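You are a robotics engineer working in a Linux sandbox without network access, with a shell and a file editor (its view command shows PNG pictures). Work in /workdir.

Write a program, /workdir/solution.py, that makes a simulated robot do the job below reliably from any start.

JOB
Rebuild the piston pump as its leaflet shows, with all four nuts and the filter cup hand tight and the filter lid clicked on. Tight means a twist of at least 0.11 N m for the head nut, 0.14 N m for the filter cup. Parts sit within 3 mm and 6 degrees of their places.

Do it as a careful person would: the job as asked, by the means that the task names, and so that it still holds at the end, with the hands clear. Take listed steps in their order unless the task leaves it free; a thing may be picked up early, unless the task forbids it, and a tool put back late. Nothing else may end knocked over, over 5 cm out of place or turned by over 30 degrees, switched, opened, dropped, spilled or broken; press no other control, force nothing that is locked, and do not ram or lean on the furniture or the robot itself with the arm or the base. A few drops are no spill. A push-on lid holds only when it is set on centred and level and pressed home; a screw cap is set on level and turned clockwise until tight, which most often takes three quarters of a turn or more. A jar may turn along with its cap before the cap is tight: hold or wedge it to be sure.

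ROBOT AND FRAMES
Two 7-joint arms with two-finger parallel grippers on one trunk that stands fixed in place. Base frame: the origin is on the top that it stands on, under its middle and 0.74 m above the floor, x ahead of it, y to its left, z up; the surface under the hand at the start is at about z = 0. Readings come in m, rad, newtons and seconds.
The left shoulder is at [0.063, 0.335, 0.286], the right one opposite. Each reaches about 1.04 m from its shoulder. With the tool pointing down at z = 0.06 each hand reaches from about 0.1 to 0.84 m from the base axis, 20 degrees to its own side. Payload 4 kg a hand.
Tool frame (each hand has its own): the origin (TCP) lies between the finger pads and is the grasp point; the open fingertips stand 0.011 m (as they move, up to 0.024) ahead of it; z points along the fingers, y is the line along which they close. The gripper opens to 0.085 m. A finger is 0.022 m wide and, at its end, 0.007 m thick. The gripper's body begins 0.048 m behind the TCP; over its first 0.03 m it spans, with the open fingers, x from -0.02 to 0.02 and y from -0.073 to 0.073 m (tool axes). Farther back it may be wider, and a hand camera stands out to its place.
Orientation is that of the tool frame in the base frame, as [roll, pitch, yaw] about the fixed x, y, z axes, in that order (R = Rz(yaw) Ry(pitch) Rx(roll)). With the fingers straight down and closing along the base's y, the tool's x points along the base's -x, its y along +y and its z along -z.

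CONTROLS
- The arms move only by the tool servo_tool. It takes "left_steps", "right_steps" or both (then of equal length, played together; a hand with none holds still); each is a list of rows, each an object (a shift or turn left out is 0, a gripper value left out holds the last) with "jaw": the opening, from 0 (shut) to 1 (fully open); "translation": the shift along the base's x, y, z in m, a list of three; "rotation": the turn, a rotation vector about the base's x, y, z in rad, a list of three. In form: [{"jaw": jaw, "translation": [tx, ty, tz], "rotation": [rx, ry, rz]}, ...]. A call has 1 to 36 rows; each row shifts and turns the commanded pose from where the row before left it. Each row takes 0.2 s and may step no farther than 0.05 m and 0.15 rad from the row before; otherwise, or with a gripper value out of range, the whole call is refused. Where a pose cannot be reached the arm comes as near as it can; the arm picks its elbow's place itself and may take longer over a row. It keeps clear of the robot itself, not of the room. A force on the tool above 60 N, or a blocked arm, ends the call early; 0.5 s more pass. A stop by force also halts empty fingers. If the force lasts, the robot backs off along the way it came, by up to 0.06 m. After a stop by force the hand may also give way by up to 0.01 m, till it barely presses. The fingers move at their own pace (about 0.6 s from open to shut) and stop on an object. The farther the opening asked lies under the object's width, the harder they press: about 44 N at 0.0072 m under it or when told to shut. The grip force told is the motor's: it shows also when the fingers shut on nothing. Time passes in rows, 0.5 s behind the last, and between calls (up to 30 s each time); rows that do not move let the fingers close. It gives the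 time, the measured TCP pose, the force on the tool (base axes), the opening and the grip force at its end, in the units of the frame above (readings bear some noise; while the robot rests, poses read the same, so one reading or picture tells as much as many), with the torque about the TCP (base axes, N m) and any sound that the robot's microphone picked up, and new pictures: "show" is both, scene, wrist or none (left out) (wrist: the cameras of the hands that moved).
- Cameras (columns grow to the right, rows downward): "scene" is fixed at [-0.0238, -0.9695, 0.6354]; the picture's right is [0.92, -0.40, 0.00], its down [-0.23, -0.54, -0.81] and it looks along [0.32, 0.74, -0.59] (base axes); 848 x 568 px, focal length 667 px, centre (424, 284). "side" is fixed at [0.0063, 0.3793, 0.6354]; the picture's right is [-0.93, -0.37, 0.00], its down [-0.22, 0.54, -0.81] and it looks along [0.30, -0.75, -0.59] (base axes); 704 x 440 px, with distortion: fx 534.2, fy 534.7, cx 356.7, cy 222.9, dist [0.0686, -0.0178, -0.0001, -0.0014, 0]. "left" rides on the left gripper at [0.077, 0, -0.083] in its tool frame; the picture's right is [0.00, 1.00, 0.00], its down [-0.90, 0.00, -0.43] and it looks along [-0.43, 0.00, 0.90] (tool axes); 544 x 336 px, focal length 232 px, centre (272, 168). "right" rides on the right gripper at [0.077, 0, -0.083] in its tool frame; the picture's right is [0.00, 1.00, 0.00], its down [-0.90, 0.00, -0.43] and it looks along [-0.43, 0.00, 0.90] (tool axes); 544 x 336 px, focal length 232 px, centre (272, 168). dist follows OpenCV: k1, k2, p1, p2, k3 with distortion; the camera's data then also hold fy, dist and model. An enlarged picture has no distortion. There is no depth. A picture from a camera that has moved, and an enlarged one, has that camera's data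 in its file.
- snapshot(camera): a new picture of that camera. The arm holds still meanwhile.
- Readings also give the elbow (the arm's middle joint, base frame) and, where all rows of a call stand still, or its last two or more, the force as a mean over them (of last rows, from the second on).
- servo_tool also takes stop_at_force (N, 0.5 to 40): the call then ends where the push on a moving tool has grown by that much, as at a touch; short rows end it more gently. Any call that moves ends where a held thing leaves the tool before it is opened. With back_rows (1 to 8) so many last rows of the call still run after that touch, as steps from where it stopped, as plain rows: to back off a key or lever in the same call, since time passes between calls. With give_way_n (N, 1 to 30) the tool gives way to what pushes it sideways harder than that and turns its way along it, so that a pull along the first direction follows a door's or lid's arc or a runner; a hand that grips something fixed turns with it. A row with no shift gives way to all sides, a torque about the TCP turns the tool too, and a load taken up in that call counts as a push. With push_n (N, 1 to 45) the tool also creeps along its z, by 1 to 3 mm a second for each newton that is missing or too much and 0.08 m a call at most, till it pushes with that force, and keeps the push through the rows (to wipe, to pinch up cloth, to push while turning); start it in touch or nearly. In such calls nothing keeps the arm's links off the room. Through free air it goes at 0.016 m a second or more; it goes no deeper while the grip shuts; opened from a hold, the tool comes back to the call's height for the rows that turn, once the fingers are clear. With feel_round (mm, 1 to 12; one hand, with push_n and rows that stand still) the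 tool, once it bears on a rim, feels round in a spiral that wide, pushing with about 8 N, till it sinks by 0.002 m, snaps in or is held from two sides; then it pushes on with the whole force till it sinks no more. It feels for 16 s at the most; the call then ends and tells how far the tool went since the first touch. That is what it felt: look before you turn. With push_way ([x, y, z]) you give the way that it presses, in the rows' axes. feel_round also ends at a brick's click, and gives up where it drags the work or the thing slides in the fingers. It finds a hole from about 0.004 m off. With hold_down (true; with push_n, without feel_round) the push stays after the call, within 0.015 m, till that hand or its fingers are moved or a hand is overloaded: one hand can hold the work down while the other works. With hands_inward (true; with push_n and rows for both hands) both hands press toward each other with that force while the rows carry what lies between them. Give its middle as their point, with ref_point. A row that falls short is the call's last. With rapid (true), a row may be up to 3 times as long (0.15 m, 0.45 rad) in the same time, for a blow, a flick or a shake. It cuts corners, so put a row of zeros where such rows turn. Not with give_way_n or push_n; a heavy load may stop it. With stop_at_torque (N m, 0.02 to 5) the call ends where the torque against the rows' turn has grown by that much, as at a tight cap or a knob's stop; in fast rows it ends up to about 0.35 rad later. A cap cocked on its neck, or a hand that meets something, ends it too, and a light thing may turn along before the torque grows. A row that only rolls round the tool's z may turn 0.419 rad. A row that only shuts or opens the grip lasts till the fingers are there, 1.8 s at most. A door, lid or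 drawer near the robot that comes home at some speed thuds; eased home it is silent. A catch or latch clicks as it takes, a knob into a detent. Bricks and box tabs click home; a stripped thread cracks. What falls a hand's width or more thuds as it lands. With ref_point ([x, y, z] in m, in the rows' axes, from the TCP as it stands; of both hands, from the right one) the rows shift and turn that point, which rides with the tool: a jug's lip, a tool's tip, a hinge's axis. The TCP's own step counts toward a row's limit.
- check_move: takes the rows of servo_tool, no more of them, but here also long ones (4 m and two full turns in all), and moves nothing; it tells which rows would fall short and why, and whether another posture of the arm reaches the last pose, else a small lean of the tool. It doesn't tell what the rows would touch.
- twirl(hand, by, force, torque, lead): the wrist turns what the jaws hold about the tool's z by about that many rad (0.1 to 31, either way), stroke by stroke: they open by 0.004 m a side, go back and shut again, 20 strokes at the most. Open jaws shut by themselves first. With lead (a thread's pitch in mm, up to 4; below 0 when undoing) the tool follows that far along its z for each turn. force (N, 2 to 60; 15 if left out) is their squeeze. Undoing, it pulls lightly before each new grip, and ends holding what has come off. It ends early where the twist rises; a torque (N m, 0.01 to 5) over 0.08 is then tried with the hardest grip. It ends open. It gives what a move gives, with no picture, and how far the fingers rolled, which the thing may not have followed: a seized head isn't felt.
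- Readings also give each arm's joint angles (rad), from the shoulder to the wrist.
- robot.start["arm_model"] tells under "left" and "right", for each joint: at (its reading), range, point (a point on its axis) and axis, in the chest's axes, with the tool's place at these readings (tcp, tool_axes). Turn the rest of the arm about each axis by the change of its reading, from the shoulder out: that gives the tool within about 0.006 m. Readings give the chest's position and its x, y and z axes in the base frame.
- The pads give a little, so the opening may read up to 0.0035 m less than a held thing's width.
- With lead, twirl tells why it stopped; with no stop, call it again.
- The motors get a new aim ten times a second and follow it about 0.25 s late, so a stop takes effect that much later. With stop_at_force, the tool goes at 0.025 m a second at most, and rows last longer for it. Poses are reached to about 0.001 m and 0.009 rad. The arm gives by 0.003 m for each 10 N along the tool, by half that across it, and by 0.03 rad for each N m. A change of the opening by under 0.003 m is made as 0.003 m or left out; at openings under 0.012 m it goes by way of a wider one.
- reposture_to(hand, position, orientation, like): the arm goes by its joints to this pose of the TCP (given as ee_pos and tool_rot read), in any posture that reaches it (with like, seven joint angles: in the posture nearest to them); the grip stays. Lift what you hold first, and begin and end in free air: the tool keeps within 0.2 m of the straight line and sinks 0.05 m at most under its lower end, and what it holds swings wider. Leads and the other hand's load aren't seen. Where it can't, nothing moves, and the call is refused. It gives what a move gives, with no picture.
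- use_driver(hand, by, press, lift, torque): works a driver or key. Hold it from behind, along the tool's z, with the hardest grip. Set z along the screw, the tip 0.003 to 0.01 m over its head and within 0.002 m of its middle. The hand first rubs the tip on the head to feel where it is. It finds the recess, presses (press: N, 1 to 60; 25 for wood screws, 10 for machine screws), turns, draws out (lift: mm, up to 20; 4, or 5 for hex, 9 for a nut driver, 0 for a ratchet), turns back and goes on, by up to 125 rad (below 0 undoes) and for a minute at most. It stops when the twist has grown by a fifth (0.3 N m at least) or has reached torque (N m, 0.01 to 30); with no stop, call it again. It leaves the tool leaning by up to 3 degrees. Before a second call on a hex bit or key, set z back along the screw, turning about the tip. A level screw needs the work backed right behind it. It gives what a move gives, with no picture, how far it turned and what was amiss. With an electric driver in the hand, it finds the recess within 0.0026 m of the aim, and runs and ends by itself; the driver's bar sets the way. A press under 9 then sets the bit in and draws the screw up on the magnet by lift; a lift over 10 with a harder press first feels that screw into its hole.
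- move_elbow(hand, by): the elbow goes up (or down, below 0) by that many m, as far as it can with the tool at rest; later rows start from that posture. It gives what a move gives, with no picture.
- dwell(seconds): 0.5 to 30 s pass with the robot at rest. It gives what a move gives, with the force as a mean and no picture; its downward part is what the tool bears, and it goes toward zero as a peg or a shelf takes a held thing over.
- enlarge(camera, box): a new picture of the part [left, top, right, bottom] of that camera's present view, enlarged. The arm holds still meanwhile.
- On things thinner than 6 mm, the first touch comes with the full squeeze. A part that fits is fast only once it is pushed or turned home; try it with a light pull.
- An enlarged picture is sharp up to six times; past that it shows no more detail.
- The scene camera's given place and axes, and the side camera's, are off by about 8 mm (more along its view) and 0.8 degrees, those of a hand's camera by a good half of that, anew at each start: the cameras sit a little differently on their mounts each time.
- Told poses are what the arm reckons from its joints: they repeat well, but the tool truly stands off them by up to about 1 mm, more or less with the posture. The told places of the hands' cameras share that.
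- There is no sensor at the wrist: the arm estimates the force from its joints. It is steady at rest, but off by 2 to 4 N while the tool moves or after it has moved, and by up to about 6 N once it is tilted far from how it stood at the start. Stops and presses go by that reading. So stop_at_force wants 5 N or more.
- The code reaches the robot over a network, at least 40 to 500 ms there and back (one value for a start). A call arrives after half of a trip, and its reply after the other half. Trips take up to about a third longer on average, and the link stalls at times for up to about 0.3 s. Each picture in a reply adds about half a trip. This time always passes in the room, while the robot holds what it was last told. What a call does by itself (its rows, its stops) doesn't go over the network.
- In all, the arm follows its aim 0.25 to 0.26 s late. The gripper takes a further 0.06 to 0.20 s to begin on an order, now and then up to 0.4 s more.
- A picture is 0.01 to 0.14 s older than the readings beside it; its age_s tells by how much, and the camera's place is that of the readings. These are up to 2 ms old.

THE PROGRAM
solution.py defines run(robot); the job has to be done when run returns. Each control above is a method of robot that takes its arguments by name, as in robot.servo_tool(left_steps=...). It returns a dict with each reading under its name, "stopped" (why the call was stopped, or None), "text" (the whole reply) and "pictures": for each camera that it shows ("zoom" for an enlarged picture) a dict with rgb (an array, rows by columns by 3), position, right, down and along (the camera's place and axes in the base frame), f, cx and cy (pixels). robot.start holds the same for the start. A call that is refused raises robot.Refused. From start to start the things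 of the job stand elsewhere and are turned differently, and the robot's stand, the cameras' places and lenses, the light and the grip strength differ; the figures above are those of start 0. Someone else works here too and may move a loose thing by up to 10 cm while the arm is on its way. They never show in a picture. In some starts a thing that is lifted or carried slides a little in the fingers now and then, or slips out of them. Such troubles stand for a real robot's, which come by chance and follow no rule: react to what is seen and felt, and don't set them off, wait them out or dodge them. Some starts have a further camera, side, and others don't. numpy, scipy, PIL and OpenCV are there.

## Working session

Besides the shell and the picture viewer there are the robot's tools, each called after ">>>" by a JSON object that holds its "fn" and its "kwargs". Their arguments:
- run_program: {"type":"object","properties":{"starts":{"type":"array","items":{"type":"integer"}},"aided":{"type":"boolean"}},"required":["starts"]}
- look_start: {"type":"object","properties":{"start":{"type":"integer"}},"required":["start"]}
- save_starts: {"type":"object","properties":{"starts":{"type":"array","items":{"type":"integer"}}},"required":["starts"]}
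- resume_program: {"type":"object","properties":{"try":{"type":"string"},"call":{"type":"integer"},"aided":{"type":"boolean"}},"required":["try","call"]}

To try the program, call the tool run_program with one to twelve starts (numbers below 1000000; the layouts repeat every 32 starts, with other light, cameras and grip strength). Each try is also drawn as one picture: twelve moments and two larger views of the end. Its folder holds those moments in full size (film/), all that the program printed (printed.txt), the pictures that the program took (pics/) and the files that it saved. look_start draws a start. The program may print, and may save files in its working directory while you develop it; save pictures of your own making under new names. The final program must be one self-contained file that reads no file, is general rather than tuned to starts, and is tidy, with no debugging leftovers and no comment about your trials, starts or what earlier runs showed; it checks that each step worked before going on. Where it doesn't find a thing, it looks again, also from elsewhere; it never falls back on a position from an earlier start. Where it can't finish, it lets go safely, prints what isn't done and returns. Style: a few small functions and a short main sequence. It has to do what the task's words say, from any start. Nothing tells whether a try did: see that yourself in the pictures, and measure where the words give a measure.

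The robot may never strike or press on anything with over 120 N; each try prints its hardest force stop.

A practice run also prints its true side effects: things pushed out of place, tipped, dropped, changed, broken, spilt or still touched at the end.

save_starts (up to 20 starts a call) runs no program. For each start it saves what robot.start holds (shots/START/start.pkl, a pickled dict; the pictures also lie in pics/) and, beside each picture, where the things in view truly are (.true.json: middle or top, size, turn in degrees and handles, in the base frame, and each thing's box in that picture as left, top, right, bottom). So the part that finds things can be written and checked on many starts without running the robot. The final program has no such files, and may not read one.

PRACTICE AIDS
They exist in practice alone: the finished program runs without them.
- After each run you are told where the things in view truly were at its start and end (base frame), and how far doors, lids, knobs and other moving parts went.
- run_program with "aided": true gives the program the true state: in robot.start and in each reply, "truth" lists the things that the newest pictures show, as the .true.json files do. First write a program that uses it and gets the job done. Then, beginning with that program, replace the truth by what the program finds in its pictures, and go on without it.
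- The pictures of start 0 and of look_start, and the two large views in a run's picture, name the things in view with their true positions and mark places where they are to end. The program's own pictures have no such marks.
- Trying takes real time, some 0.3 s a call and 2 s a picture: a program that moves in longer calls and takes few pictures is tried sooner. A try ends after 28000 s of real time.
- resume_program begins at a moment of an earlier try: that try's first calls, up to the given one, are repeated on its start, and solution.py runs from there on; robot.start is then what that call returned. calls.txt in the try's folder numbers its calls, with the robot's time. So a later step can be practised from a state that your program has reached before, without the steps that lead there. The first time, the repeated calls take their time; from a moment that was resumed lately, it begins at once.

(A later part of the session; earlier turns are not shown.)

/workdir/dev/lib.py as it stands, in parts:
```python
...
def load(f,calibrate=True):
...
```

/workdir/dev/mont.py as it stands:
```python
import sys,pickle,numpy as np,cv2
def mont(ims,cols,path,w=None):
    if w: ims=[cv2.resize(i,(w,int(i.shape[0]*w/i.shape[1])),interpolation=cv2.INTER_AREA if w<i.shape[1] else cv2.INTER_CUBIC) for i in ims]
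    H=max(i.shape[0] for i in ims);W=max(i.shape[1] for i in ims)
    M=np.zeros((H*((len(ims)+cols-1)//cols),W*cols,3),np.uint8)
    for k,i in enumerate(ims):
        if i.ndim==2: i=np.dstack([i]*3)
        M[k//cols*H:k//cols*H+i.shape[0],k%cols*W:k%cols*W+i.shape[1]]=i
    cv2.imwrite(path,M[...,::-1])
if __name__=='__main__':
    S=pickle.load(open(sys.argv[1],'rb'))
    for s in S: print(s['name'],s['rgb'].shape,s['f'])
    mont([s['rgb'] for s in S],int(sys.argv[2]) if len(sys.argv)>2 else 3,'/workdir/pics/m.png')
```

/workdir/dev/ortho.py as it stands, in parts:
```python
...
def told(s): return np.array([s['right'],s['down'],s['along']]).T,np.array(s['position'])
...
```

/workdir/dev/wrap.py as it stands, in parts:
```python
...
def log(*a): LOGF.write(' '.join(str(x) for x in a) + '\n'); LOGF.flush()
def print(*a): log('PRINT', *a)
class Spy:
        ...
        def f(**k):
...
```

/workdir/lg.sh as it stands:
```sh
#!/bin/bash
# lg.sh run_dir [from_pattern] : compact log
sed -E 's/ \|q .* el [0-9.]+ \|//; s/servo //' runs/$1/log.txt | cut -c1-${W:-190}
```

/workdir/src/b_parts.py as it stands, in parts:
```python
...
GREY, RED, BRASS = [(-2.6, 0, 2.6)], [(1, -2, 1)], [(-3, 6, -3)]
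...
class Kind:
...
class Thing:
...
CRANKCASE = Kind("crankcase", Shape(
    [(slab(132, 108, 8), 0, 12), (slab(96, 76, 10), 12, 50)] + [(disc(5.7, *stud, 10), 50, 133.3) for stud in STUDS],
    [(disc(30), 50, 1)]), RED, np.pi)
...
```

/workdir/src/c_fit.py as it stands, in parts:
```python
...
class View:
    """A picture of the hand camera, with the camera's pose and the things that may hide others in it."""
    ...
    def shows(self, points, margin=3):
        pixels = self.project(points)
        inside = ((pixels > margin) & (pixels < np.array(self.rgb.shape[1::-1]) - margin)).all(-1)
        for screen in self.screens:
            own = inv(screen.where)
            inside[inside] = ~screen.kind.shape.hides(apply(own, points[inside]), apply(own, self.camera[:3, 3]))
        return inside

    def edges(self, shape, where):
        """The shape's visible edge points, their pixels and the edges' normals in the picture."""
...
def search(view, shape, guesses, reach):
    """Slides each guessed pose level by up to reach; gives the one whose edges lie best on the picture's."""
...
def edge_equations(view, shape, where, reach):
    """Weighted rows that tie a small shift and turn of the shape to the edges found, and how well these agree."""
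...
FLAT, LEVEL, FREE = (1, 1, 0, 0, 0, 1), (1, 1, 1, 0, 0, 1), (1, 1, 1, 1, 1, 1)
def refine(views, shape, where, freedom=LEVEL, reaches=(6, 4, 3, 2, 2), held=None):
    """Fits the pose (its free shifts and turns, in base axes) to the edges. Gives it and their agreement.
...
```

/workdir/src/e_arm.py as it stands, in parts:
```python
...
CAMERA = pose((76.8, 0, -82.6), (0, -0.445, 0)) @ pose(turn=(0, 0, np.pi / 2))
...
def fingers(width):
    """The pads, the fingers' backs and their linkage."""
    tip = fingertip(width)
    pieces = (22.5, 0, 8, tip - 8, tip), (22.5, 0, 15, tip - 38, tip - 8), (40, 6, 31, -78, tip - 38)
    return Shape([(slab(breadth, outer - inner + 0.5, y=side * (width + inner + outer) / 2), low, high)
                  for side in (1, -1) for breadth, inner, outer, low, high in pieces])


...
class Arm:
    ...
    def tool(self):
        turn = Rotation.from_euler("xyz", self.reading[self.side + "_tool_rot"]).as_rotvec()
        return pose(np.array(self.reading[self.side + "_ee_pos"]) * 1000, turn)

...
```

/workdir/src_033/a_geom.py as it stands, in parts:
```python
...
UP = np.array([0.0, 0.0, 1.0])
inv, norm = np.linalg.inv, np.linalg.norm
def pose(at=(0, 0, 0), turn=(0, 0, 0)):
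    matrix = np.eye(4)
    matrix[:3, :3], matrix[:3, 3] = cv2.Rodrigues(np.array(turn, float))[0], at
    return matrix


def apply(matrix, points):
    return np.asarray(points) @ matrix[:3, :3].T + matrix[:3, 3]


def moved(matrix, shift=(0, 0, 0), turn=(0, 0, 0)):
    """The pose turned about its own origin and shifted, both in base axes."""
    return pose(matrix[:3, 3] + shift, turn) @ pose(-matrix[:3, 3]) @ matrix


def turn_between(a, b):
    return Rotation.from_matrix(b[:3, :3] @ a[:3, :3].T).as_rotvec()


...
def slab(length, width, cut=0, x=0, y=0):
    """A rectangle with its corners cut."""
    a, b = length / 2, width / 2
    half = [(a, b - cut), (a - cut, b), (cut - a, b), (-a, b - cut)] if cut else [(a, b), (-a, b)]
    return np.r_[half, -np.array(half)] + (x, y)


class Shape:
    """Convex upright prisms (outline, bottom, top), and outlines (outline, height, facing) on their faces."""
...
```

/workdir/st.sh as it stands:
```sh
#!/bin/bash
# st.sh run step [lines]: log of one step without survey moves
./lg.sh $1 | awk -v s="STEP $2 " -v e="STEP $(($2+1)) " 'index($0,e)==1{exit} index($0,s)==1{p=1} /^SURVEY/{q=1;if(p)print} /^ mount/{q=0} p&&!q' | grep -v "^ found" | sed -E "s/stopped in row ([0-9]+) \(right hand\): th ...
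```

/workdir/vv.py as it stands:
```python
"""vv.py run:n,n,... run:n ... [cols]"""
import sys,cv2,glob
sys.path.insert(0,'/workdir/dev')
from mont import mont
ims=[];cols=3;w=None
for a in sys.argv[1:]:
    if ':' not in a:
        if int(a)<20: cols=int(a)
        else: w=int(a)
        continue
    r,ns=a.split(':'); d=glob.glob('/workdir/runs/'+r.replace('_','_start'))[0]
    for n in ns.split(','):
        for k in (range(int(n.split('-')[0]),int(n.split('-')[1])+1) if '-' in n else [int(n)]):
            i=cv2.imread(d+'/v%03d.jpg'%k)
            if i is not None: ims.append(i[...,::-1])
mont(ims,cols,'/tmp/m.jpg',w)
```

View /tmp/m.jpg

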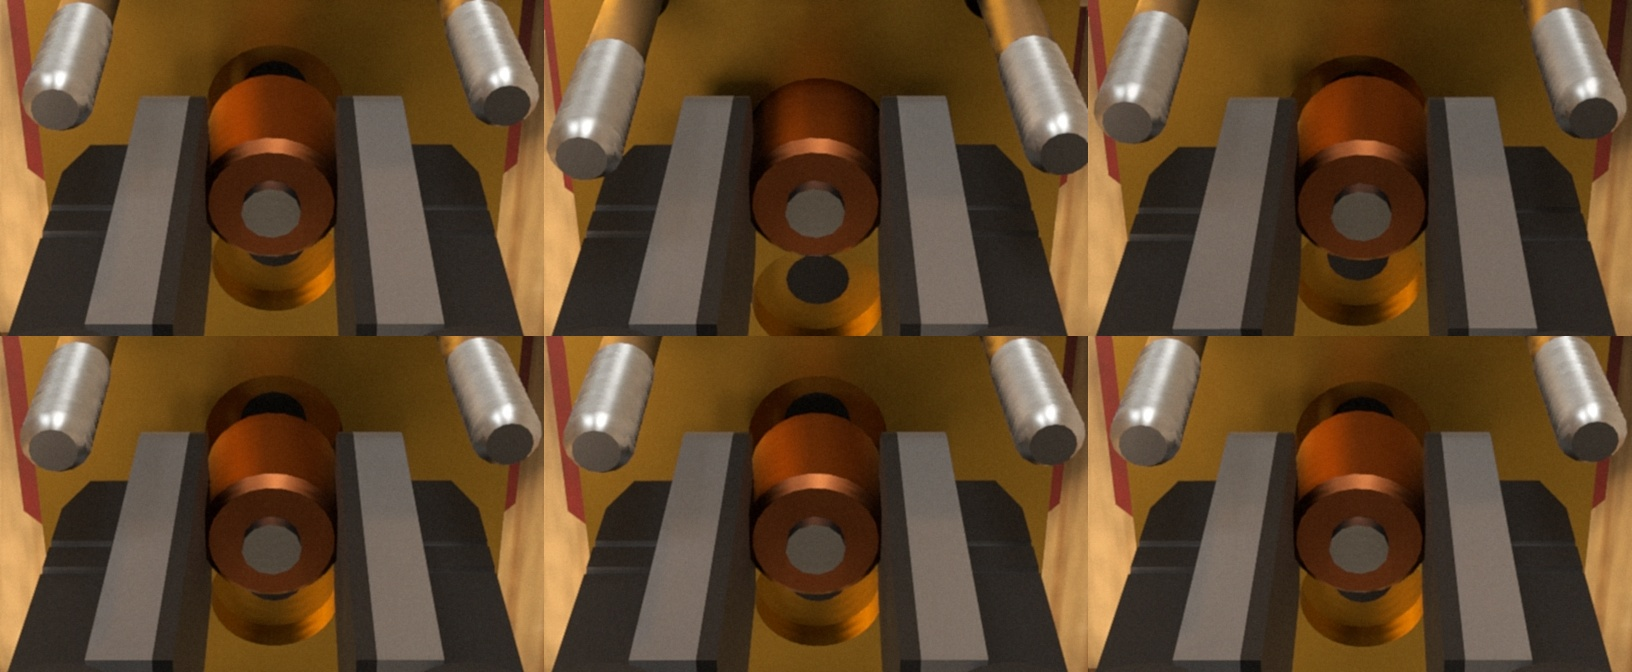

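```bash
cd /workdir; grep -m1 " mount" runs/035_start102/log.txt;  grep -m1 " mount" runs/033_start102/log.txt; W=170 ./st.sh 035_start102 3 36; W=170 ./st.sh 035_start102 6 40; python vv.py 035_102:1 035_85:1 035_101:1 3 600
```

```text
 mount [-3.89  8.15  1.85] [-4.39 -4.95 -9.19] pump [ 329.58 -203.68    0.  ] yaw 90.0 tilt [0. 0.]
 mount [-4.24  8.11  1.31] [-4.79 -3.84 -7.72] pump [ 329.62 -203.73    0.  ] yaw 90.0 tilt [0. 0.]
STEP 3 disc valve call 113 real 387
 #115 211.1 30 [ 244.5 -146. 167.5] F [1.8, -1.4, 1.0] Mz 0.13 w 26.9 0.0
 #116 215.0 2 sf14 [ 244.7 -145.3 90.3] F [-0.5, -1.1, 2.6] Mz 0.21 w 26.9 0.0
 fit hover disc valve [ 249.51 -149.9 0. ] yaw 7.2 tilt [0. 0.] moved [ 0.12 -0.16 0. ] score 0.65 SIDE 0 ['0.65', '0.31', '0.51']
 fit 33 recognise [ 250.13 -150.35 -1.71] yaw 7.0 tilt [0. 0.] score 0.72 
 #119 218.7 2 [ 246.5 -149. 55.1] F [-0.6, -0.8, 3.0] Mz 0.13 w 26.9 0.0
 #120 220.7 6 sf8 [ 246.7 -149.6 30.4] F [-0.2, -0.3, 3.1] Mz 0.09 w 26.9 0.1
 #121 222.2 2 [ 246.9 -149.5 30.7] F [0.0, -0.3, 3.3] Mz 0.09 w 14.8 21.4
 #122 223.6 3 [ 246.7 -149.7 71.4] F [-0.1, -0.8, 0.1] Mz 0.14 w 14.8 21.8
 #124 226.8 10 [ 330. -239.1 181.6] F [-1.4, 0.6, 0.6] Mz 0.1 w 14.8 21.7
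 fit 34 measure_load [ 329.71 -238.61 152.45] yaw -90.0 tilt [ 0.12 -3.43] score 0.58 off [-0.05 -0.92 2.78]
 fit 35 measure_pump [ 329.81 -203.26 -0. ] yaw 90.1 tilt [0. 0.] score 0.63 
 #127 229.2 2 [ 329.4 -189.7 177.7] F [-0.7, -1.9, 0.8] Mz 0.11 w 14.8 22.2
 #128 231.8 2 sf10 [ 329.6 -190.3 134.8] F [0.3, 0.4, 2.8] Mz 0.19 w 14.8 21.7
 fit 36 measure_load [ 329.87 -191.75 105.97] yaw -90.1 tilt [-0.17 -0.05] score 0.62 off [-0.05 -0.76 2.79]
 #130 234.7 9 sf7 [ 330.1 -189.9 132.1] F [-0.3, -0.7, 3.8] Mz 0.24 w 14.8 22.0 STOP8 force
 fit 37 measure_load [ 330.46 -190.98 103.3 ] yaw -90.1 tilt [-0.28 0.49] score 0.63 off [-0.06 -0.75 2.93]
 #132 236.2 1 [ 329.7 -190.4 137.3] F [-0.3, -1.0, -0.5] Mz 0.25 w 14.8 21.8
 fit 38 measure_load [ 329.95 -191.79 108.3 ] yaw -90.1 tilt [-0.49 0.76] score 0.62 off [-0.02 -0.72 3.04]
 #134 239.5 9 sf7 [ 330.1 -190.1 132.2] F [-0.8, -1.0, 1.6] Mz 0.16 w 14.8 21.9 STOP9 force
 fit 39 measure_load [ 330.27 -191.71 103.41] yaw -90.0 tilt [-0.3 0.56] score 0.63 off [-0.06 -0.74 2.93]
 #136 241.1 1 [ 329.7 -190.5 136.7] F [-0.2, -1.0, -0.5] Mz 0.03 w 14.8 21.9
 fit 40 measure_load [ 329.98 -191.75 108.04] yaw -90.1 tilt [-0.31 0.57] score 0.63 off [-0.04 -0.71 2.99]
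 #138 244.3 9 sf7 [ 330.2 -190.1 132. ] F [-0.7, -1.3, 2.7] Mz 0.08 w 14.8 21.5 STOP9 force
 fit 41 measure_load [ 330.18 -191.55 103.23] yaw -90.0 tilt [-0.31 0.37] score 0.61 off [-0.09 -0.74 2.88]
 #140 245.9 1 [ 330. -190.6 137. ] F [-1.1, -1.1, -0.1] Mz 0.1 w 14.8 21.2
 fit 42 measure_load [ 330.02 -191.65 108.19] yaw -90.1 tilt [-0.49 0.33] score 0.61 off [-0.08 -0.72 2.91]
 #142 249.1 9 sf7 [ 330.1 -190.4 132.2] F [-1.5, -0.8, 2.1] Mz 0.16 w 14.8 22.0 STOP9 force
 fit 43 measure_load [ 330.2 -191.58 103.17] yaw -90.0 tilt [-0.37 0.43] score 0.61 off [-0.1 -0.73 2.89]
 #144 250.7 1 [ 329.8 -190.2 137.2] F [-0.8, -0.7, -0.5] Mz 0.04 w 14.8 21.9
 fit 44 measure_load [ 329.94 -191.54 108.58] yaw -90.1 tilt [-0.42 0.45] score 0.62 off [-0.09 -0.73 2.94]
 #146 253.9 9 sf7 [ 330.5 -190.1 131.9] F [-0.8, -1.0, 2.8] Mz 0.16 w 14.8 21.2 STOP9 force
 fit 45 measure_load [ 330.26 -191.56 103.42] yaw -90.0 tilt [-0.35 0.45] score 0.63 off [-0.1 -0.73 2.95]
 #148 255.4 1 [ 329.8 -190.2 137.2] F [-0.8, -0.9, 0.3] Mz 0.08 w 14.8 22.3
 fit 46 measure_load [ 329.96 -191.46 108.41] yaw -90.0 tilt [-0.34 0.36] score 0.60 off [-0.09 -0.74 2.85]
 #150 257.0 1 [ 330.3 -190.2 138.2] F [-0.9, -0.8, 0.2] Mz -0.02 w 14.8 22.0
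STEP 6 head nut call 402 real 920
 #404 685.5 8 [ 481.6 -358.9 170.5] F [-1.0, -0.3, 1.5] Mz 0.13 w 24.4 0.1
 #405 689.6 2 sf14 [ 482.2 -357.2 89.9] F [-1.0, -1.9, 2.5] Mz 0.18 w 24.4 0.0
 fit hover head nut [ 486.4 -355.68 -0.2 ] yaw -37.6 tilt [0. 0.] moved [-0.65 -0.3 -0. ] score 0.72 SIDE 0 ['0.72', '0.31', '0.36']
 fit 118 recognise [ 485.97 -355.93 0.86] yaw -37.5 tilt [0. 0.] score 0.74 
 #408 694.5 2 [ 488.5 -355.3 55.6] F [-0.5, 0.3, 2.0] Mz 0.06 w 24.4 0.1
 #409 696.5 6 sf8 [ 488.9 -355.4 31.4] F [-1.4, 0.4, 2.7] Mz 0.17 w 24.4 0.1
 #410 698.2 2 [ 488.7 -355.3 31.2] F [-1.4, 0.5, 2.9] Mz 0.16 w 13.2 21.8
 #411 699.6 3 [ 488.3 -355.7 71.5] F [-0.1, 0.5, -1.3] Mz 0.15 w 13.2 21.8
 #413 703.4 12 [ 310.7 -120.5 184.4] F [0.4, -1.1, 1.5] Mz 0.06 w 13.2 22.0
 fit 119 measure_load [ 311.13 -123.21 153.95] yaw 90.2 tilt [-0.29 1.42] score 0.63 off [0.08 1.11 1.97]
 fit 120 measure_pump [ 329.93 -203.08 -0. ] yaw 89.9 tilt [0. 0.] score 0.56 
 #416 705.7 2 [ 311.1 -172.1 182.8] F [-0.6, 0.8, 0.6] Mz 0.22 w 13.2 22.1
 #417 707.1 1 sf10 [ 311.3 -171.5 168.4] F [-0.9, -0.3, 2.2] Mz 0.27 w 13.2 22.9
 fit 121 measure_load [ 311.12 -173.53 137.99] yaw 90.1 tilt [0.13 0.44] score 0.61 off [0.1 1. 1.92]
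 #419 710.3 9 sf7 [ 311.2 -171.4 165.3] F [-0.8, 0.4, 2.2] Mz 0.1 w 12.9 21.6 STOP9 force
 fit 122 measure_load [ 311.06 -173.53 134.61] yaw 89.9 tilt [0.33 0.85] score 0.59 off [0.06 0.98 1.96]
 #421 711.9 1 [ 311.1 -171.3 170.2] F [-0.3, 0.2, 0.0] Mz 0.14 w 12.9 21.4
 fit 123 measure_load [ 311.12 -173.53 139.96] yaw 90.1 tilt [0.17 1.06] score 0.59 off [0.04 0.96 1.97]
 #423 715.1 9 sf7 [ 311.1 -171.1 165.3] F [-0.4, -0.3, 2.8] Mz 0.25 w 12.9 21.6 STOP9 force
 fit 124 measure_load [ 311.17 -173.11 134.55] yaw 90.1 tilt [0.12 1.04] score 0.61 off [0.04 0.95 2. ]
 #425 716.6 1 [ 311.4 -171.1 170.5] F [-1.2, 0.3, 0.0] Mz 0.04 w 12.9 22.0
 fit 125 measure_load [ 311.34 -173.27 140. ] yaw 90.2 tilt [0.14 1.02] score 0.60 off [0.04 0.94 2.03]
 #427 718.2 1 [ 311.1 -172.2 171.1] F [-0.3, 0.4, 1.1] Mz 0.05 w 12.9 21.5
 fit 126 measure_load [ 310.65 -173.81 140.57] yaw 89.9 tilt [0.32 0.01] score 0.61 off [0.05 0.9 2.05]
 #429 720.0 1 [ 311. -170.9 171. ] F [-0.4, -0.4, 1.1] Mz 0.05 w 12.9 22.0
 fit 127 measure_load [ 311.27 -172.63 140.76] yaw 89.8 tilt [-0.13 0.09] score 0.62 off [0.04 0.91 2.08]
 #431 721.7 1 [ 311.2 -171.6 171.6] F [0.1, 0.2, 1.2] Mz 0.03 w 12.9 22.1
 fit 128 measure_load [ 311.05 -173.1 141.06] yaw 89.9 tilt [-0.19 0.14] score 0.60 off [0.03 0.89 2.12]
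 #433 725.4 9 sf7 [ 311.1 -171.5 165.2] F [-0.4, -0.2, 2.7] Mz 0.18 w 12.9 21.4 STOP9 force
 fit 129 measure_load [ 310.82 -173.4 135.16] yaw 89.7 tilt [-0.12 0.11] score 0.62 off [0.04 0.9 2.12]
 #435 727.1 1 [ 311.1 -171.3 170.2] F [-0.4, -0.4, -0.1] Mz 0.25 w 12.9 21.4
 fit 130 measure_load [ 310.83 -173.28 139.76] yaw 89.8 tilt [-0.14 0.16] score 0.61 off [0.04 0.89 2.09]
 #437 730.3 9 sf7 [ 311.1 -171.6 165. ] F [-0.5, 0.8, 2.9] Mz 0.22 w 12.9 21.8 STOP9 force
 fit 131 measure_load [ 311.03 -173.27 135.03] yaw 89.7 tilt [-0.17 0.17] score 0.62 off [0.04 0.9 2.07]
 #439 732.6 1 [ 311. -171.6 170.2] F [-0.4, 0.0, 0.0] Mz 0.14 w 12.9 20.8
 fit 132 measure_load [ 310.93 -173.29 139.83] yaw 89.8 tilt [-0.17 0.19] score 0.61 off [0.04 0.9 2.07]
 #441 735.9 9 sf7 [ 310.4 -172.8 164. ] F [-0.1, -0.2, 2.1] Mz 0.13 w 12.9 21.5 STOP9 force
 fit 133 measure_load [ 310.72 -174.63 133.8 ] yaw 89.8 tilt [-0.16 0.2 ] score 0.63 off [0.03 0.91 2.09]
 #443 737.5 1 [ 310.4 -172.4 169.9] F [-0.1, 0.3, 1.0] Mz 0.09 w 12.9 22.1
```

View /tmp/m.jpg

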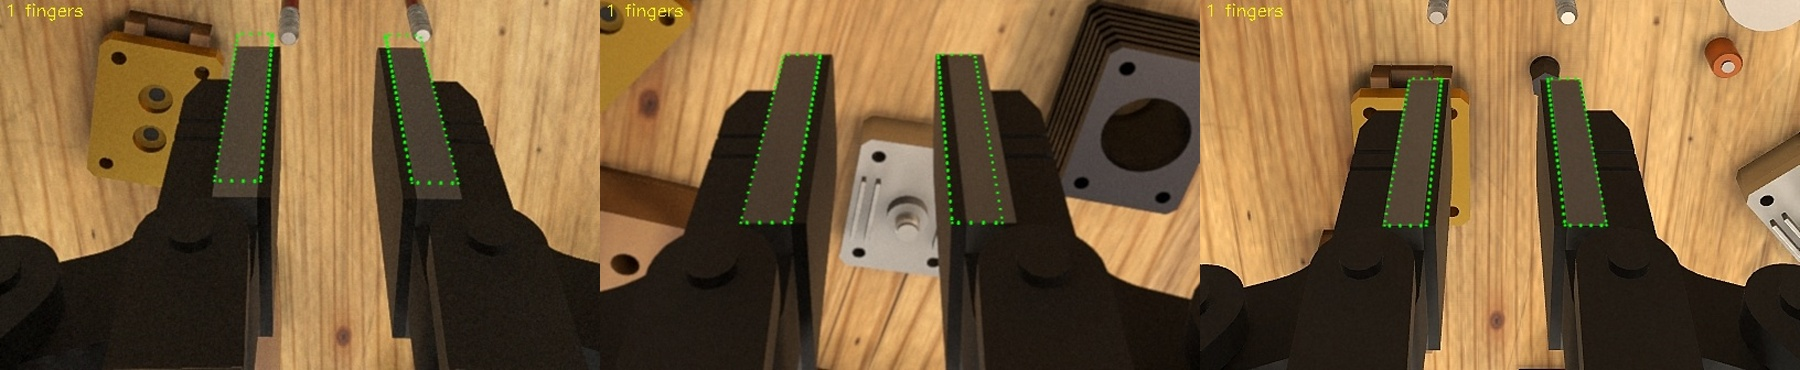

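```bash
cd /workdir/dev; cat > fg.py <<'E'
from lib import *
def data(run):
    D=pickle.load(open('/workdir/runs/%s/survey1.pkl'%run,'rb')); S=D['shots']
    V=[View(s,np.eye(4)) for s in S]
    L=open('/workdir/runs/%s/log.txt'%run).read().split(' calib')[0].strip().split('\n')
    w=float(re.findall(r' w ([\d.]+) ',[l for l in L if l.startswith('  #')][-1])[0])
    m=re.search(r' mount .*pump \[(.*?)\] yaw (\S+)',open('/workdir/runs/%s/log.txt'%run).read())
    pump=pose([float(x) for x in m[1].split()],np.radians(float(m[2]))*UP)
    for v in V: v.tool=v.told@inv(CAMERA)
    for v in V[:-1]: v.screens=[Thing(Kind('f',fingers(85),GREY),v.tool)]
    return V[:-1],V[-1],w,pump,D['mount']
R=[os.path.basename(d) for d in sorted(glob.glob('/workdir/runs/035_*'))]
if __name__=='__main__':
    ims=[]
    for r in R:
        V,own,w,pump,m=data(r); print(r,w,len(V),own.rgb.shape,own.focal)
        ims.append(cv2.resize(own.rgb.astype(np.uint8)[:260,110:440],None,fx=1.4,fy=1.4))
    cv2.imwrite('/tmp/m.jpg',(255*(np.vstack([np.hstack(ims[k:k+4]) for k in (0,4,8)])[...,::-1]/255)**0.6).astype(np.uint8))
E
python fg.py
```

```text
035_start101 15.0 14 (336, 544, 3) 730.1
035_start102 14.8 14 (336, 544, 3) 730.1
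035_start108 14.7 14 (336, 544, 3) 730.1
035_start109 14.8 14 (336, 544, 3) 730.1
035_start110 14.7 14 (336, 544, 3) 730.1
035_start111 14.9 14 (336, 544, 3) 730.1
035_start112 15.0 14 (336, 544, 3) 730.1
035_start113 14.9 14 (336, 544, 3) 730.1
035_start78 14.4 14 (336, 544, 3) 730.1
035_start85 14.4 14 (336, 544, 3) 730.1
035_start91 14.7 14 (336, 544, 3) 730.1
035_start97 14.7 14 (336, 544, 3) 730.1
```

View /tmp/m.jpg

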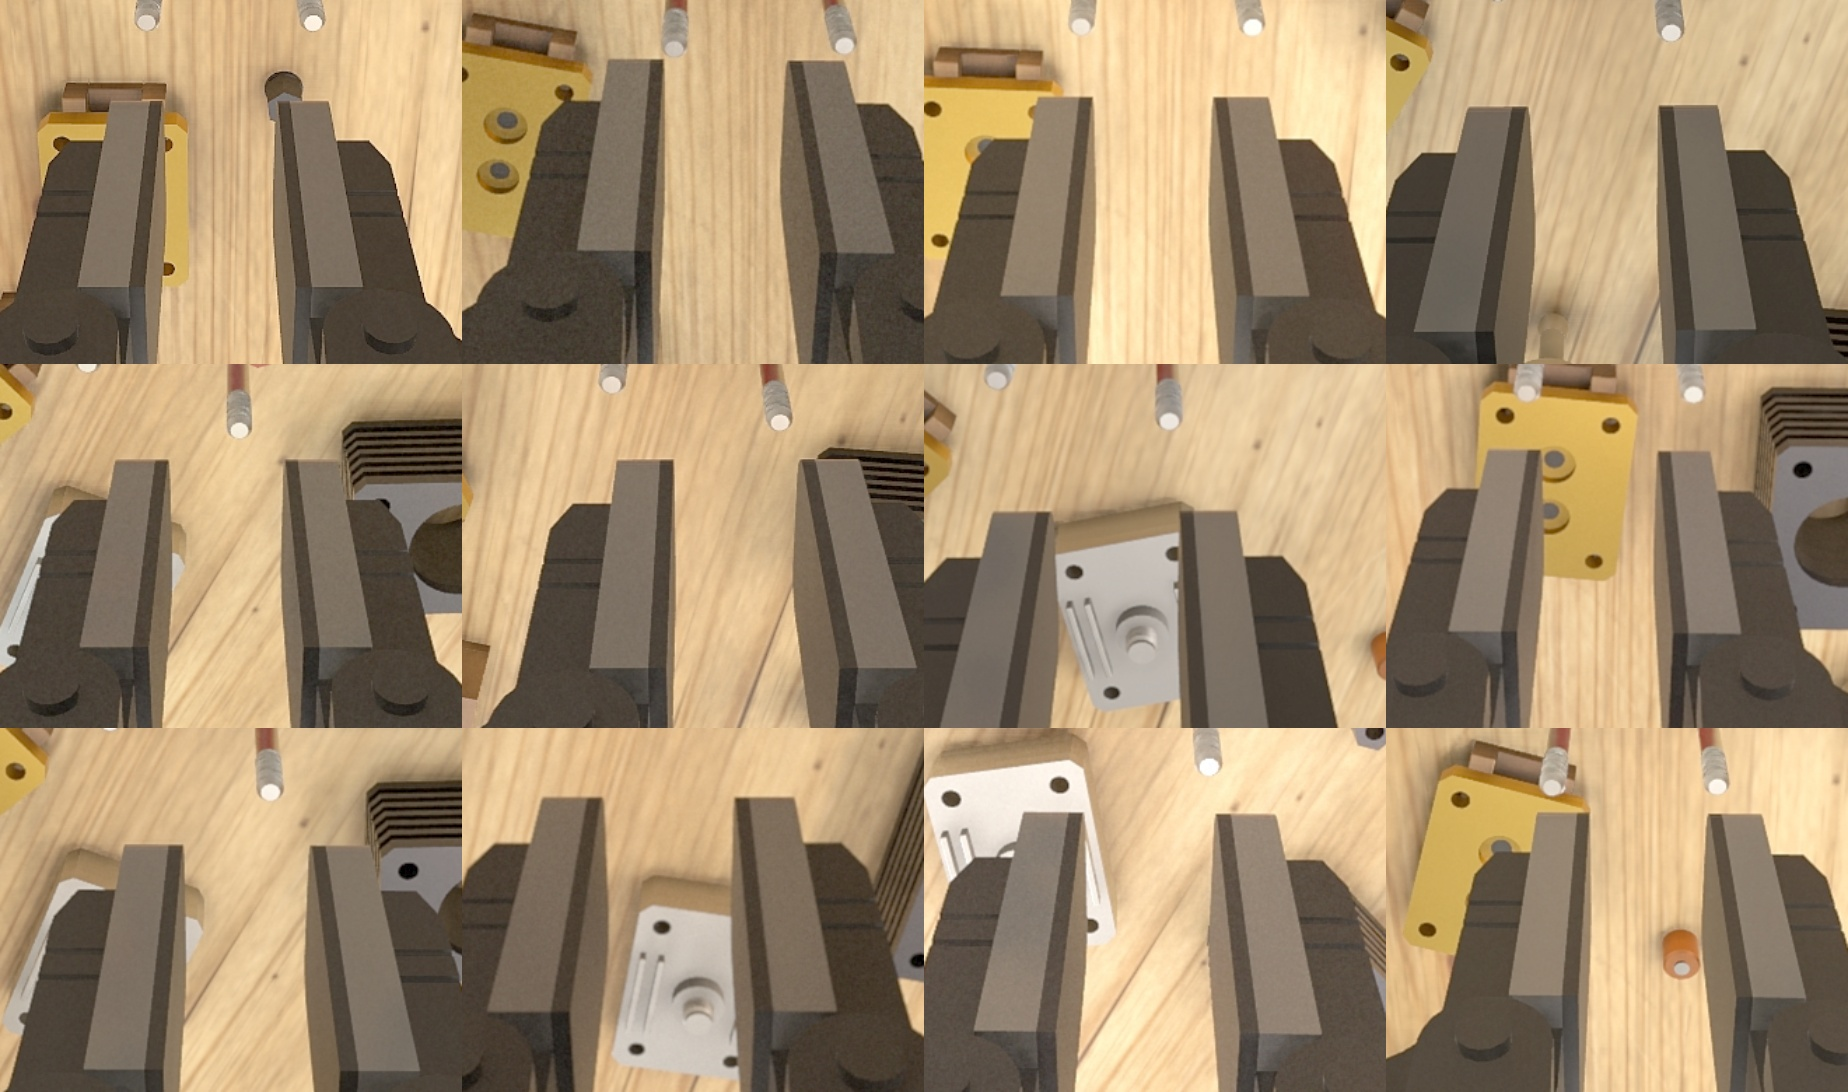

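```bash
cd /workdir/dev; cat > fg2.py <<'E'
from fg import *
from scipy.optimize import minimize
D=[data(r) for r in R]
def model(w,hx,tp,tt,z0,z1=23.5,g=0):
    return Shape([(slab(2*hx,b-a,y=s*(w+g+a+b)/2),z0,z1) for s in (1,-1) for a,b in ((0,tp),(tp,tt))])
def fit(own,sh,m,full=True,start=None):
    own.camera=own.told@pose(turn=turn_between(np.eye(4),m)); own.screens=[]
    if start is None:
        ray=own.tool[:3,3]-own.camera[:3,3]; ray/=norm(ray)
        start=search(own,sh,[moved(own.tool,d*ray) for d in np.arange(-18,19,2.)],14)
    return refine([own],sh,start,(1,1,1,0,0,0),(5,4,3,2,2))
P=[11,1.9,6.9,-12,23.5,0]
W=[]
for (V,own,w,pump,m),r in zip(D,R):
    wh,s=fit(own,model(w,*P),m); W.append(wh); print(r,'%.2f'%s,(inv(own.told@pose(turn=turn_between(np.eye(4),m)))@own.tool)[:3,3]-(inv(own.camera)@wh)[:3,3],m[:3,3])
def cost(p):
    return -np.mean([fit(own,model(w,*p[:4],23.5,p[4]),m,start=wh)[1] for (V,own,w,pump,m),wh in zip(D,W)])
r=minimize(cost,[11,1.9,6.9,-12,0],method='Nelder-Mead',options=dict(maxfev=120,initial_simplex=np.array([11,1.9,6.9,-12,0])+np.r_[np.zeros((1,5)),np.diag([-1.5,-.4,-.4,1,.3])]))
print(r.x,r.fun)
ims=[]
for (V,own,w,pump,m),rr in zip(D,R):
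    sh=model(w,*r.x[:4],23.5,r.x[4]); wh,s=fit(own,sh,m); print(rr,'%.2f'%s,(inv(own.camera)@own.tool)[:3,3]-(inv(own.camera)@wh)[:3,3],m[:3,3])
    im=cv2.resize((255*(own.rgb/255)**0.6).astype(np.uint8),None,fx=1.4,fy=1.4)
    for p in own.edges(sh,wh)[1]: cv2.circle(im,tuple((((p+.5)*1.4-.5)*16).round().astype(int).tolist()),12,(0,255,0),-1,cv2.LINE_AA,4)
    ims.append(im[:364,154:616])
cv2.imwrite('/tmp/m.jpg',np.vstack([np.hstack(ims[k:k+4]) for k in (0,4,8)])[...,::-1])
E
time python fg2.py
```

```text
035_start101 0.67 [ -0.48  -1.7  -11.48] [-0.68  0.39 -7.61]
035_start102 0.58 [-4.03  3.93  1.63] [-3.89  8.15  1.85]
035_start108 0.61 [-0.79 -0.11 -2.33] [-0.32  1.46 -0.93]
035_start109 0.66 [ 3.39 -0.45  6.52] [3.84 1.01 7.98]
035_start110 0.61 [ 0.08 -0.04 -6.62] [-0.31  1.84 -5.84]
035_start111 0.52 [-4.83 -1.36 -8.2 ] [-5.51  2.74  4.11]
035_start112 0.42 [ 4.3  -8.38  7.41] [ 3.77 -3.22  5.8 ]
035_start113 0.59 [ 1.37  1.26 -8.7 ] [ 1.84  2.72 -7.17]
035_start78 0.63 [-1.83 -1.01  5.94] [-2.52  0.19  6.97]
035_start85 0.58 [ 2.19  4.12 10.5 ] [2.95 5.67 9.46]
035_start91 0.64 [-0.46  2.39  7.93] [-1.05  3.57  8.77]
035_start97 0.47 [ -3.54   0.05 -16.15] [-4.55  3.98 -5.25]
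[ 10.56   1.64   6.76 -10.92   0.07] -0.7410671491591598
035_start101 0.78 [-0.49 -1.38 -9.26] [-0.68  0.39 -7.61]
035_start102 0.71 [-3.99  5.37  1.14] [-3.89  8.15  1.85]
035_start108 0.77 [-0.81  0.36 -0.24] [-0.32  1.46 -0.93]
035_start109 0.82 [ 3.35 -0.11  8.91] [3.84 1.01 7.98]
035_start110 0.80 [ 0.09  0.64 -5.36] [-0.31  1.84 -5.84]
035_start111 0.52 [-4.74 -1.2  -4.75] [-5.51  2.74  4.11]
035_start112 0.82 [ 4.1  -4.55  5.4 ] [ 3.77 -3.22  5.8 ]
035_start113 0.79 [ 1.31  1.64 -6.28] [ 1.84  2.72 -7.17]
035_start78 0.82 [-1.78 -0.61  8.5 ] [-2.52  0.19  6.97]
035_start85 0.76 [ 2.15  4.9  11.69] [2.95 5.67 9.46]
035_start91 0.81 [-0.45  2.7  10.52] [-1.05  3.57  8.77]
035_start97 0.52 [ -3.48   0.53 -13.06] [-4.55  3.98 -5.25]
real	0m32.985s
user	0m32.054s
sys	0m0.452s
```

View /tmp/m.jpg

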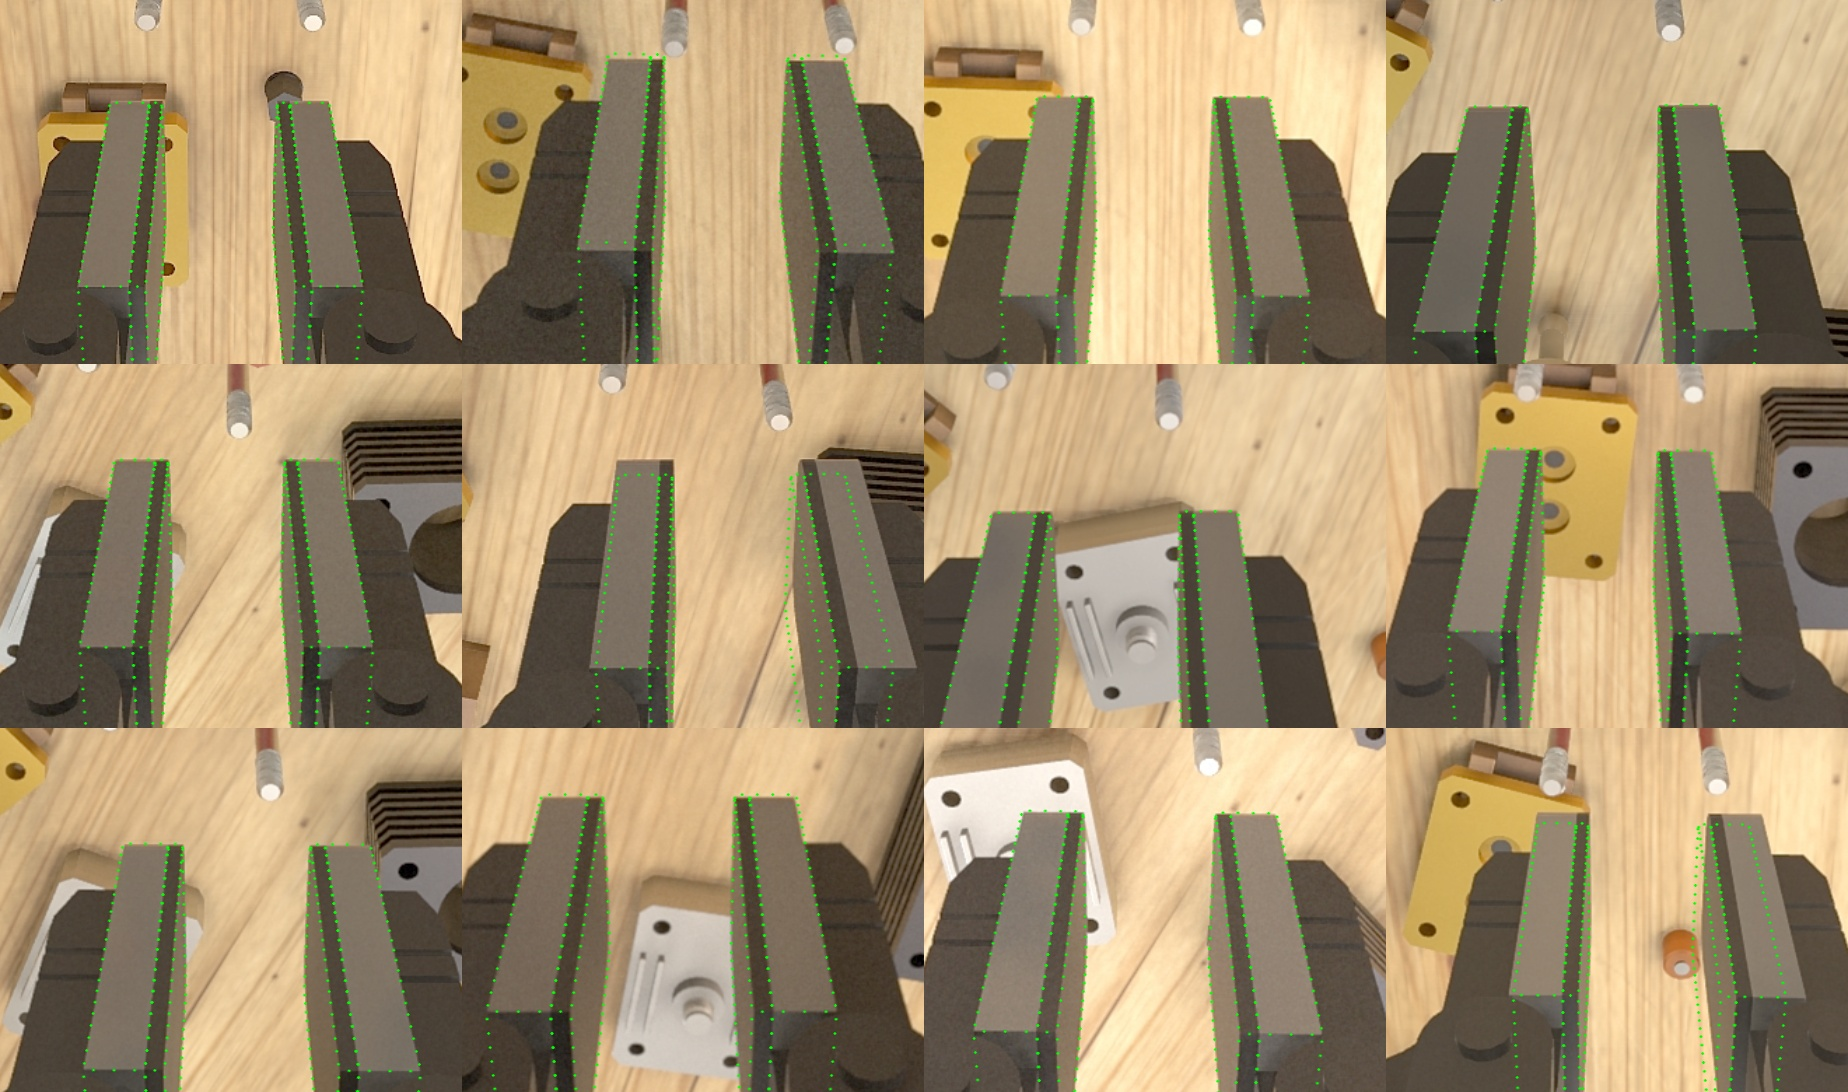

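```bash
cd /workdir/dev; cat > fg3.py <<'E'
from fg import *
from scipy.optimize import minimize
D=[data(r) for r in R]
def model(w,hx=10.6,tp=1.65,tt=6.75,z0=-11,z1=23.5,g=0):
    S=[(slab(2*hx,b-a,y=s*(w+g+a+b)/2),z0,z1) for s in (1,-1) for a,b in ((0,tp),(tp,tt))]
    sh=Shape(S); e=sh.edges; ends=np.abs(e[:,4])>0.9
    back=(e[:,2]<z0+.01)&(np.abs(e[:,3])>.9)&(np.abs(e[:,1])>w/2+3)
    sh.edges=np.r_[e[~back],e[ends],e[ends],e[ends]]; return sh
def fit(own,sh):
    own.screens=[]; own.camera=own.told
    ray=own.tool[:3,3]-own.camera[:3,3]; ray/=norm(ray)
    F=[refine([own],sh,search(own,sh,[moved(own.tool,d*ray)],14),(1,1,1,0,0,1),(6,5,4,3,2,2)) for d in np.arange(-18,19,3.)]
    return max(F,key=lambda f:f[1]),[round(f[1],2) for f in F]
def pump_only(views,shape,where):
    mount, stiffness = np.eye(4), np.repeat([0.5, 0.5, 0.5, 8], 3)
    for slide, reach in zip((25, 20, 12, 6, 0, 0, 0, 0, 0, 0), (5, 5, 5, 4, 5, 4, 3, 2, 2, 2)):
        rows, shifts = [], []
        for view in views:
            view.camera = view.told @ mount; at=where
            near = search(view, shape, [at], slide) if slide else at
            points, slopes, shift, _ = edge_equations(view, shape, near, reach)
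            seen, seen_slopes = apply(inv(view.camera), points), slopes @ view.camera[:3, :3]
            rows.append(np.c_[np.c_[slopes, np.cross(points - at[:3, 3], slopes) / 100] * FLAT, -seen_slopes, -np.cross(seen, seen_slopes) / 100])
            shifts.append(shift + slopes @ (near - at)[:3, 3])
        rows, shifts = np.vstack(rows), np.concatenate(shifts)
        off = np.r_[np.zeros(6), mount[:3, 3], 100 * turn_between(np.eye(4), mount)]
        H=rows.T @ rows + np.diag(stiffness)
        step = np.linalg.solve(H, rows.T @ shifts - stiffness * off)
        where, mount = moved(where, step[:3], step[3:6] / 100), mount @ pose(step[6:9], step[9:] / 100)
    return mount,where,np.sqrt(np.diag(inv(H)))[6:]
ims=[];G=np.array([10,0,12.])
for (V,own,w,pump,m),rr in zip(D,R):
    sh=model(w); t=time.time(); (wh,s),al=fit(own,sh); t=time.time()-t
    p=apply(inv(own.camera)@wh,G)
    m0,w0,sd=pump_only([v for v in V if v.shows(pump[None,:3,3])[0]],CRANKCASE.shape,pump)
    out=[]
    for mm in (m0,m):
        q=apply(inv(CAMERA@mm),G); out+=[np.r_[(p/p[2]*q[2]-q)[:2],p[2]-q[2]]]
    print(rr,'%.2f %.1fs'%(s,t),*out,m0[:3,3],turn_between(np.eye(4),m0)*1e3,al.count(round(s,2)),sorted(set(al))[-3:],sd[:3])
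    im=cv2.resize((255*(own.rgb/255)**0.6).astype(np.uint8),None,fx=1.4,fy=1.4)
    for p in own.edges(sh,wh)[1]: cv2.circle(im,tuple((((p+.5)*1.4-.5)*16).round().astype(int).tolist()),12,(0,255,0),-1,cv2.LINE_AA,4)
    ims.append(im[:364,154:616])
cv2.imwrite('/tmp/m.jpg',np.vstack([np.hstack(ims[k:k+4]) for k in (0,4,8)])[...,::-1])
E
time python fg3.py | sed 's/np.float64//g'
```

```text
035_start101 0.72 0.3s [-0.05  1.39  0.79] [-0.01  1.5   1.15] [-0.74  0.11 -7.96] [-3.73 11.46 -1.54] 3 [(0.53), (0.56), (0.72)] [0.07 0.11 0.1 ]
035_start102 0.75 0.3s [-0.11  3.37 -0.62] [-0.02  3.29 -0.37] [-4.02  8.19  1.6 ] [-4.44 -4.64 -8.98] 3 [(0.57), (0.59), (0.75)] [0.07 0.1  0.1 ]
035_start108 0.78 0.3s [ 0.31  0.97 -0.83] [ 0.49  1.21 -0.86] [-0.56  1.13 -0.88] [-3.73  4.01 -3.11] 2 [(0.73), (0.77), (0.78)] [0.07 0.1  0.1 ]
035_start109 0.88 0.3s [-0.47  1.21 -1.72] [ 0.51  1.24 -1.2 ] [2.53 0.74 7.47] [-7.68 -4.65 10.27] 4 [(0.47), (0.48), (0.88)] [0.07 0.1  0.11]
035_start110 0.80 0.3s [-0.1   1.07 -0.9 ] [-0.39  1.23 -0.6 ] [ 0.11  1.5  -6.12] [ 1.64 -1.17  0.44] 2 [(0.73), (0.76), (0.8)] [0.08 0.11 0.13]
035_start111 0.86 0.3s [0.02 0.62 0.12] [-0.45  1.19 -0.1 ] [-4.82  2.04  4.35] [ 0.63 -6.53  5.15] 4 [(0.5), (0.82), (0.86)] [0.07 0.1  0.12]
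035_start112 0.86 0.3s [ 0.07  1.42 -0.19] [-0.32  1.28 -0.04] [ 4.3  -3.09  5.65] [0.81 0.13 5.57] 3 [(0.68), (0.69), (0.86)] [0.07 0.1  0.12]
035_start113 0.80 0.3s [-0.12  1.2  -0.99] [ 0.48  1.21 -1.05] [ 1.01  2.72 -7.11] [ 1.04  3.9  -9.05] 3 [(0.54), (0.75), (0.8)] [0.07 0.1  0.11]
035_start78 0.79 0.3s [-0.48  1.08 -1.3 ] [-0.71  1.09 -1.57] [-2.18  0.28  7.24] [-0.18 -4.79 -2.15] 3 [(0.44), (0.57), (0.79)] [0.07 0.1  0.12]
035_start85 0.78 0.3s [-0.48  1.33 -1.75] [ 0.74  1.09 -2.31] [1.28 6.23 9.98] [-1.2   4.65  2.15] 2 [(0.75), (0.76), (0.78)] [0.08 0.1  0.12]
035_start91 0.85 0.3s [ 0.21  1.23 -1.9 ] [-0.69  1.13 -1.85] [0.19 3.68 8.71] [ -4.43   0.3  -11.91] 3 [(0.43), (0.56), (0.85)] [0.07 0.1  0.12]
035_start97 0.66 0.3s [-0.17  1.1  -1.83] [-0.68  1.4  -2.21] [-3.84  3.67 -4.87] [ 7.84 -7.42 -7.59] 2 [(0.64), (0.65), (0.66)] [0.07 0.1  0.11]
real	0m22.652s
user	0m21.062s
sys	0m1.371s
```

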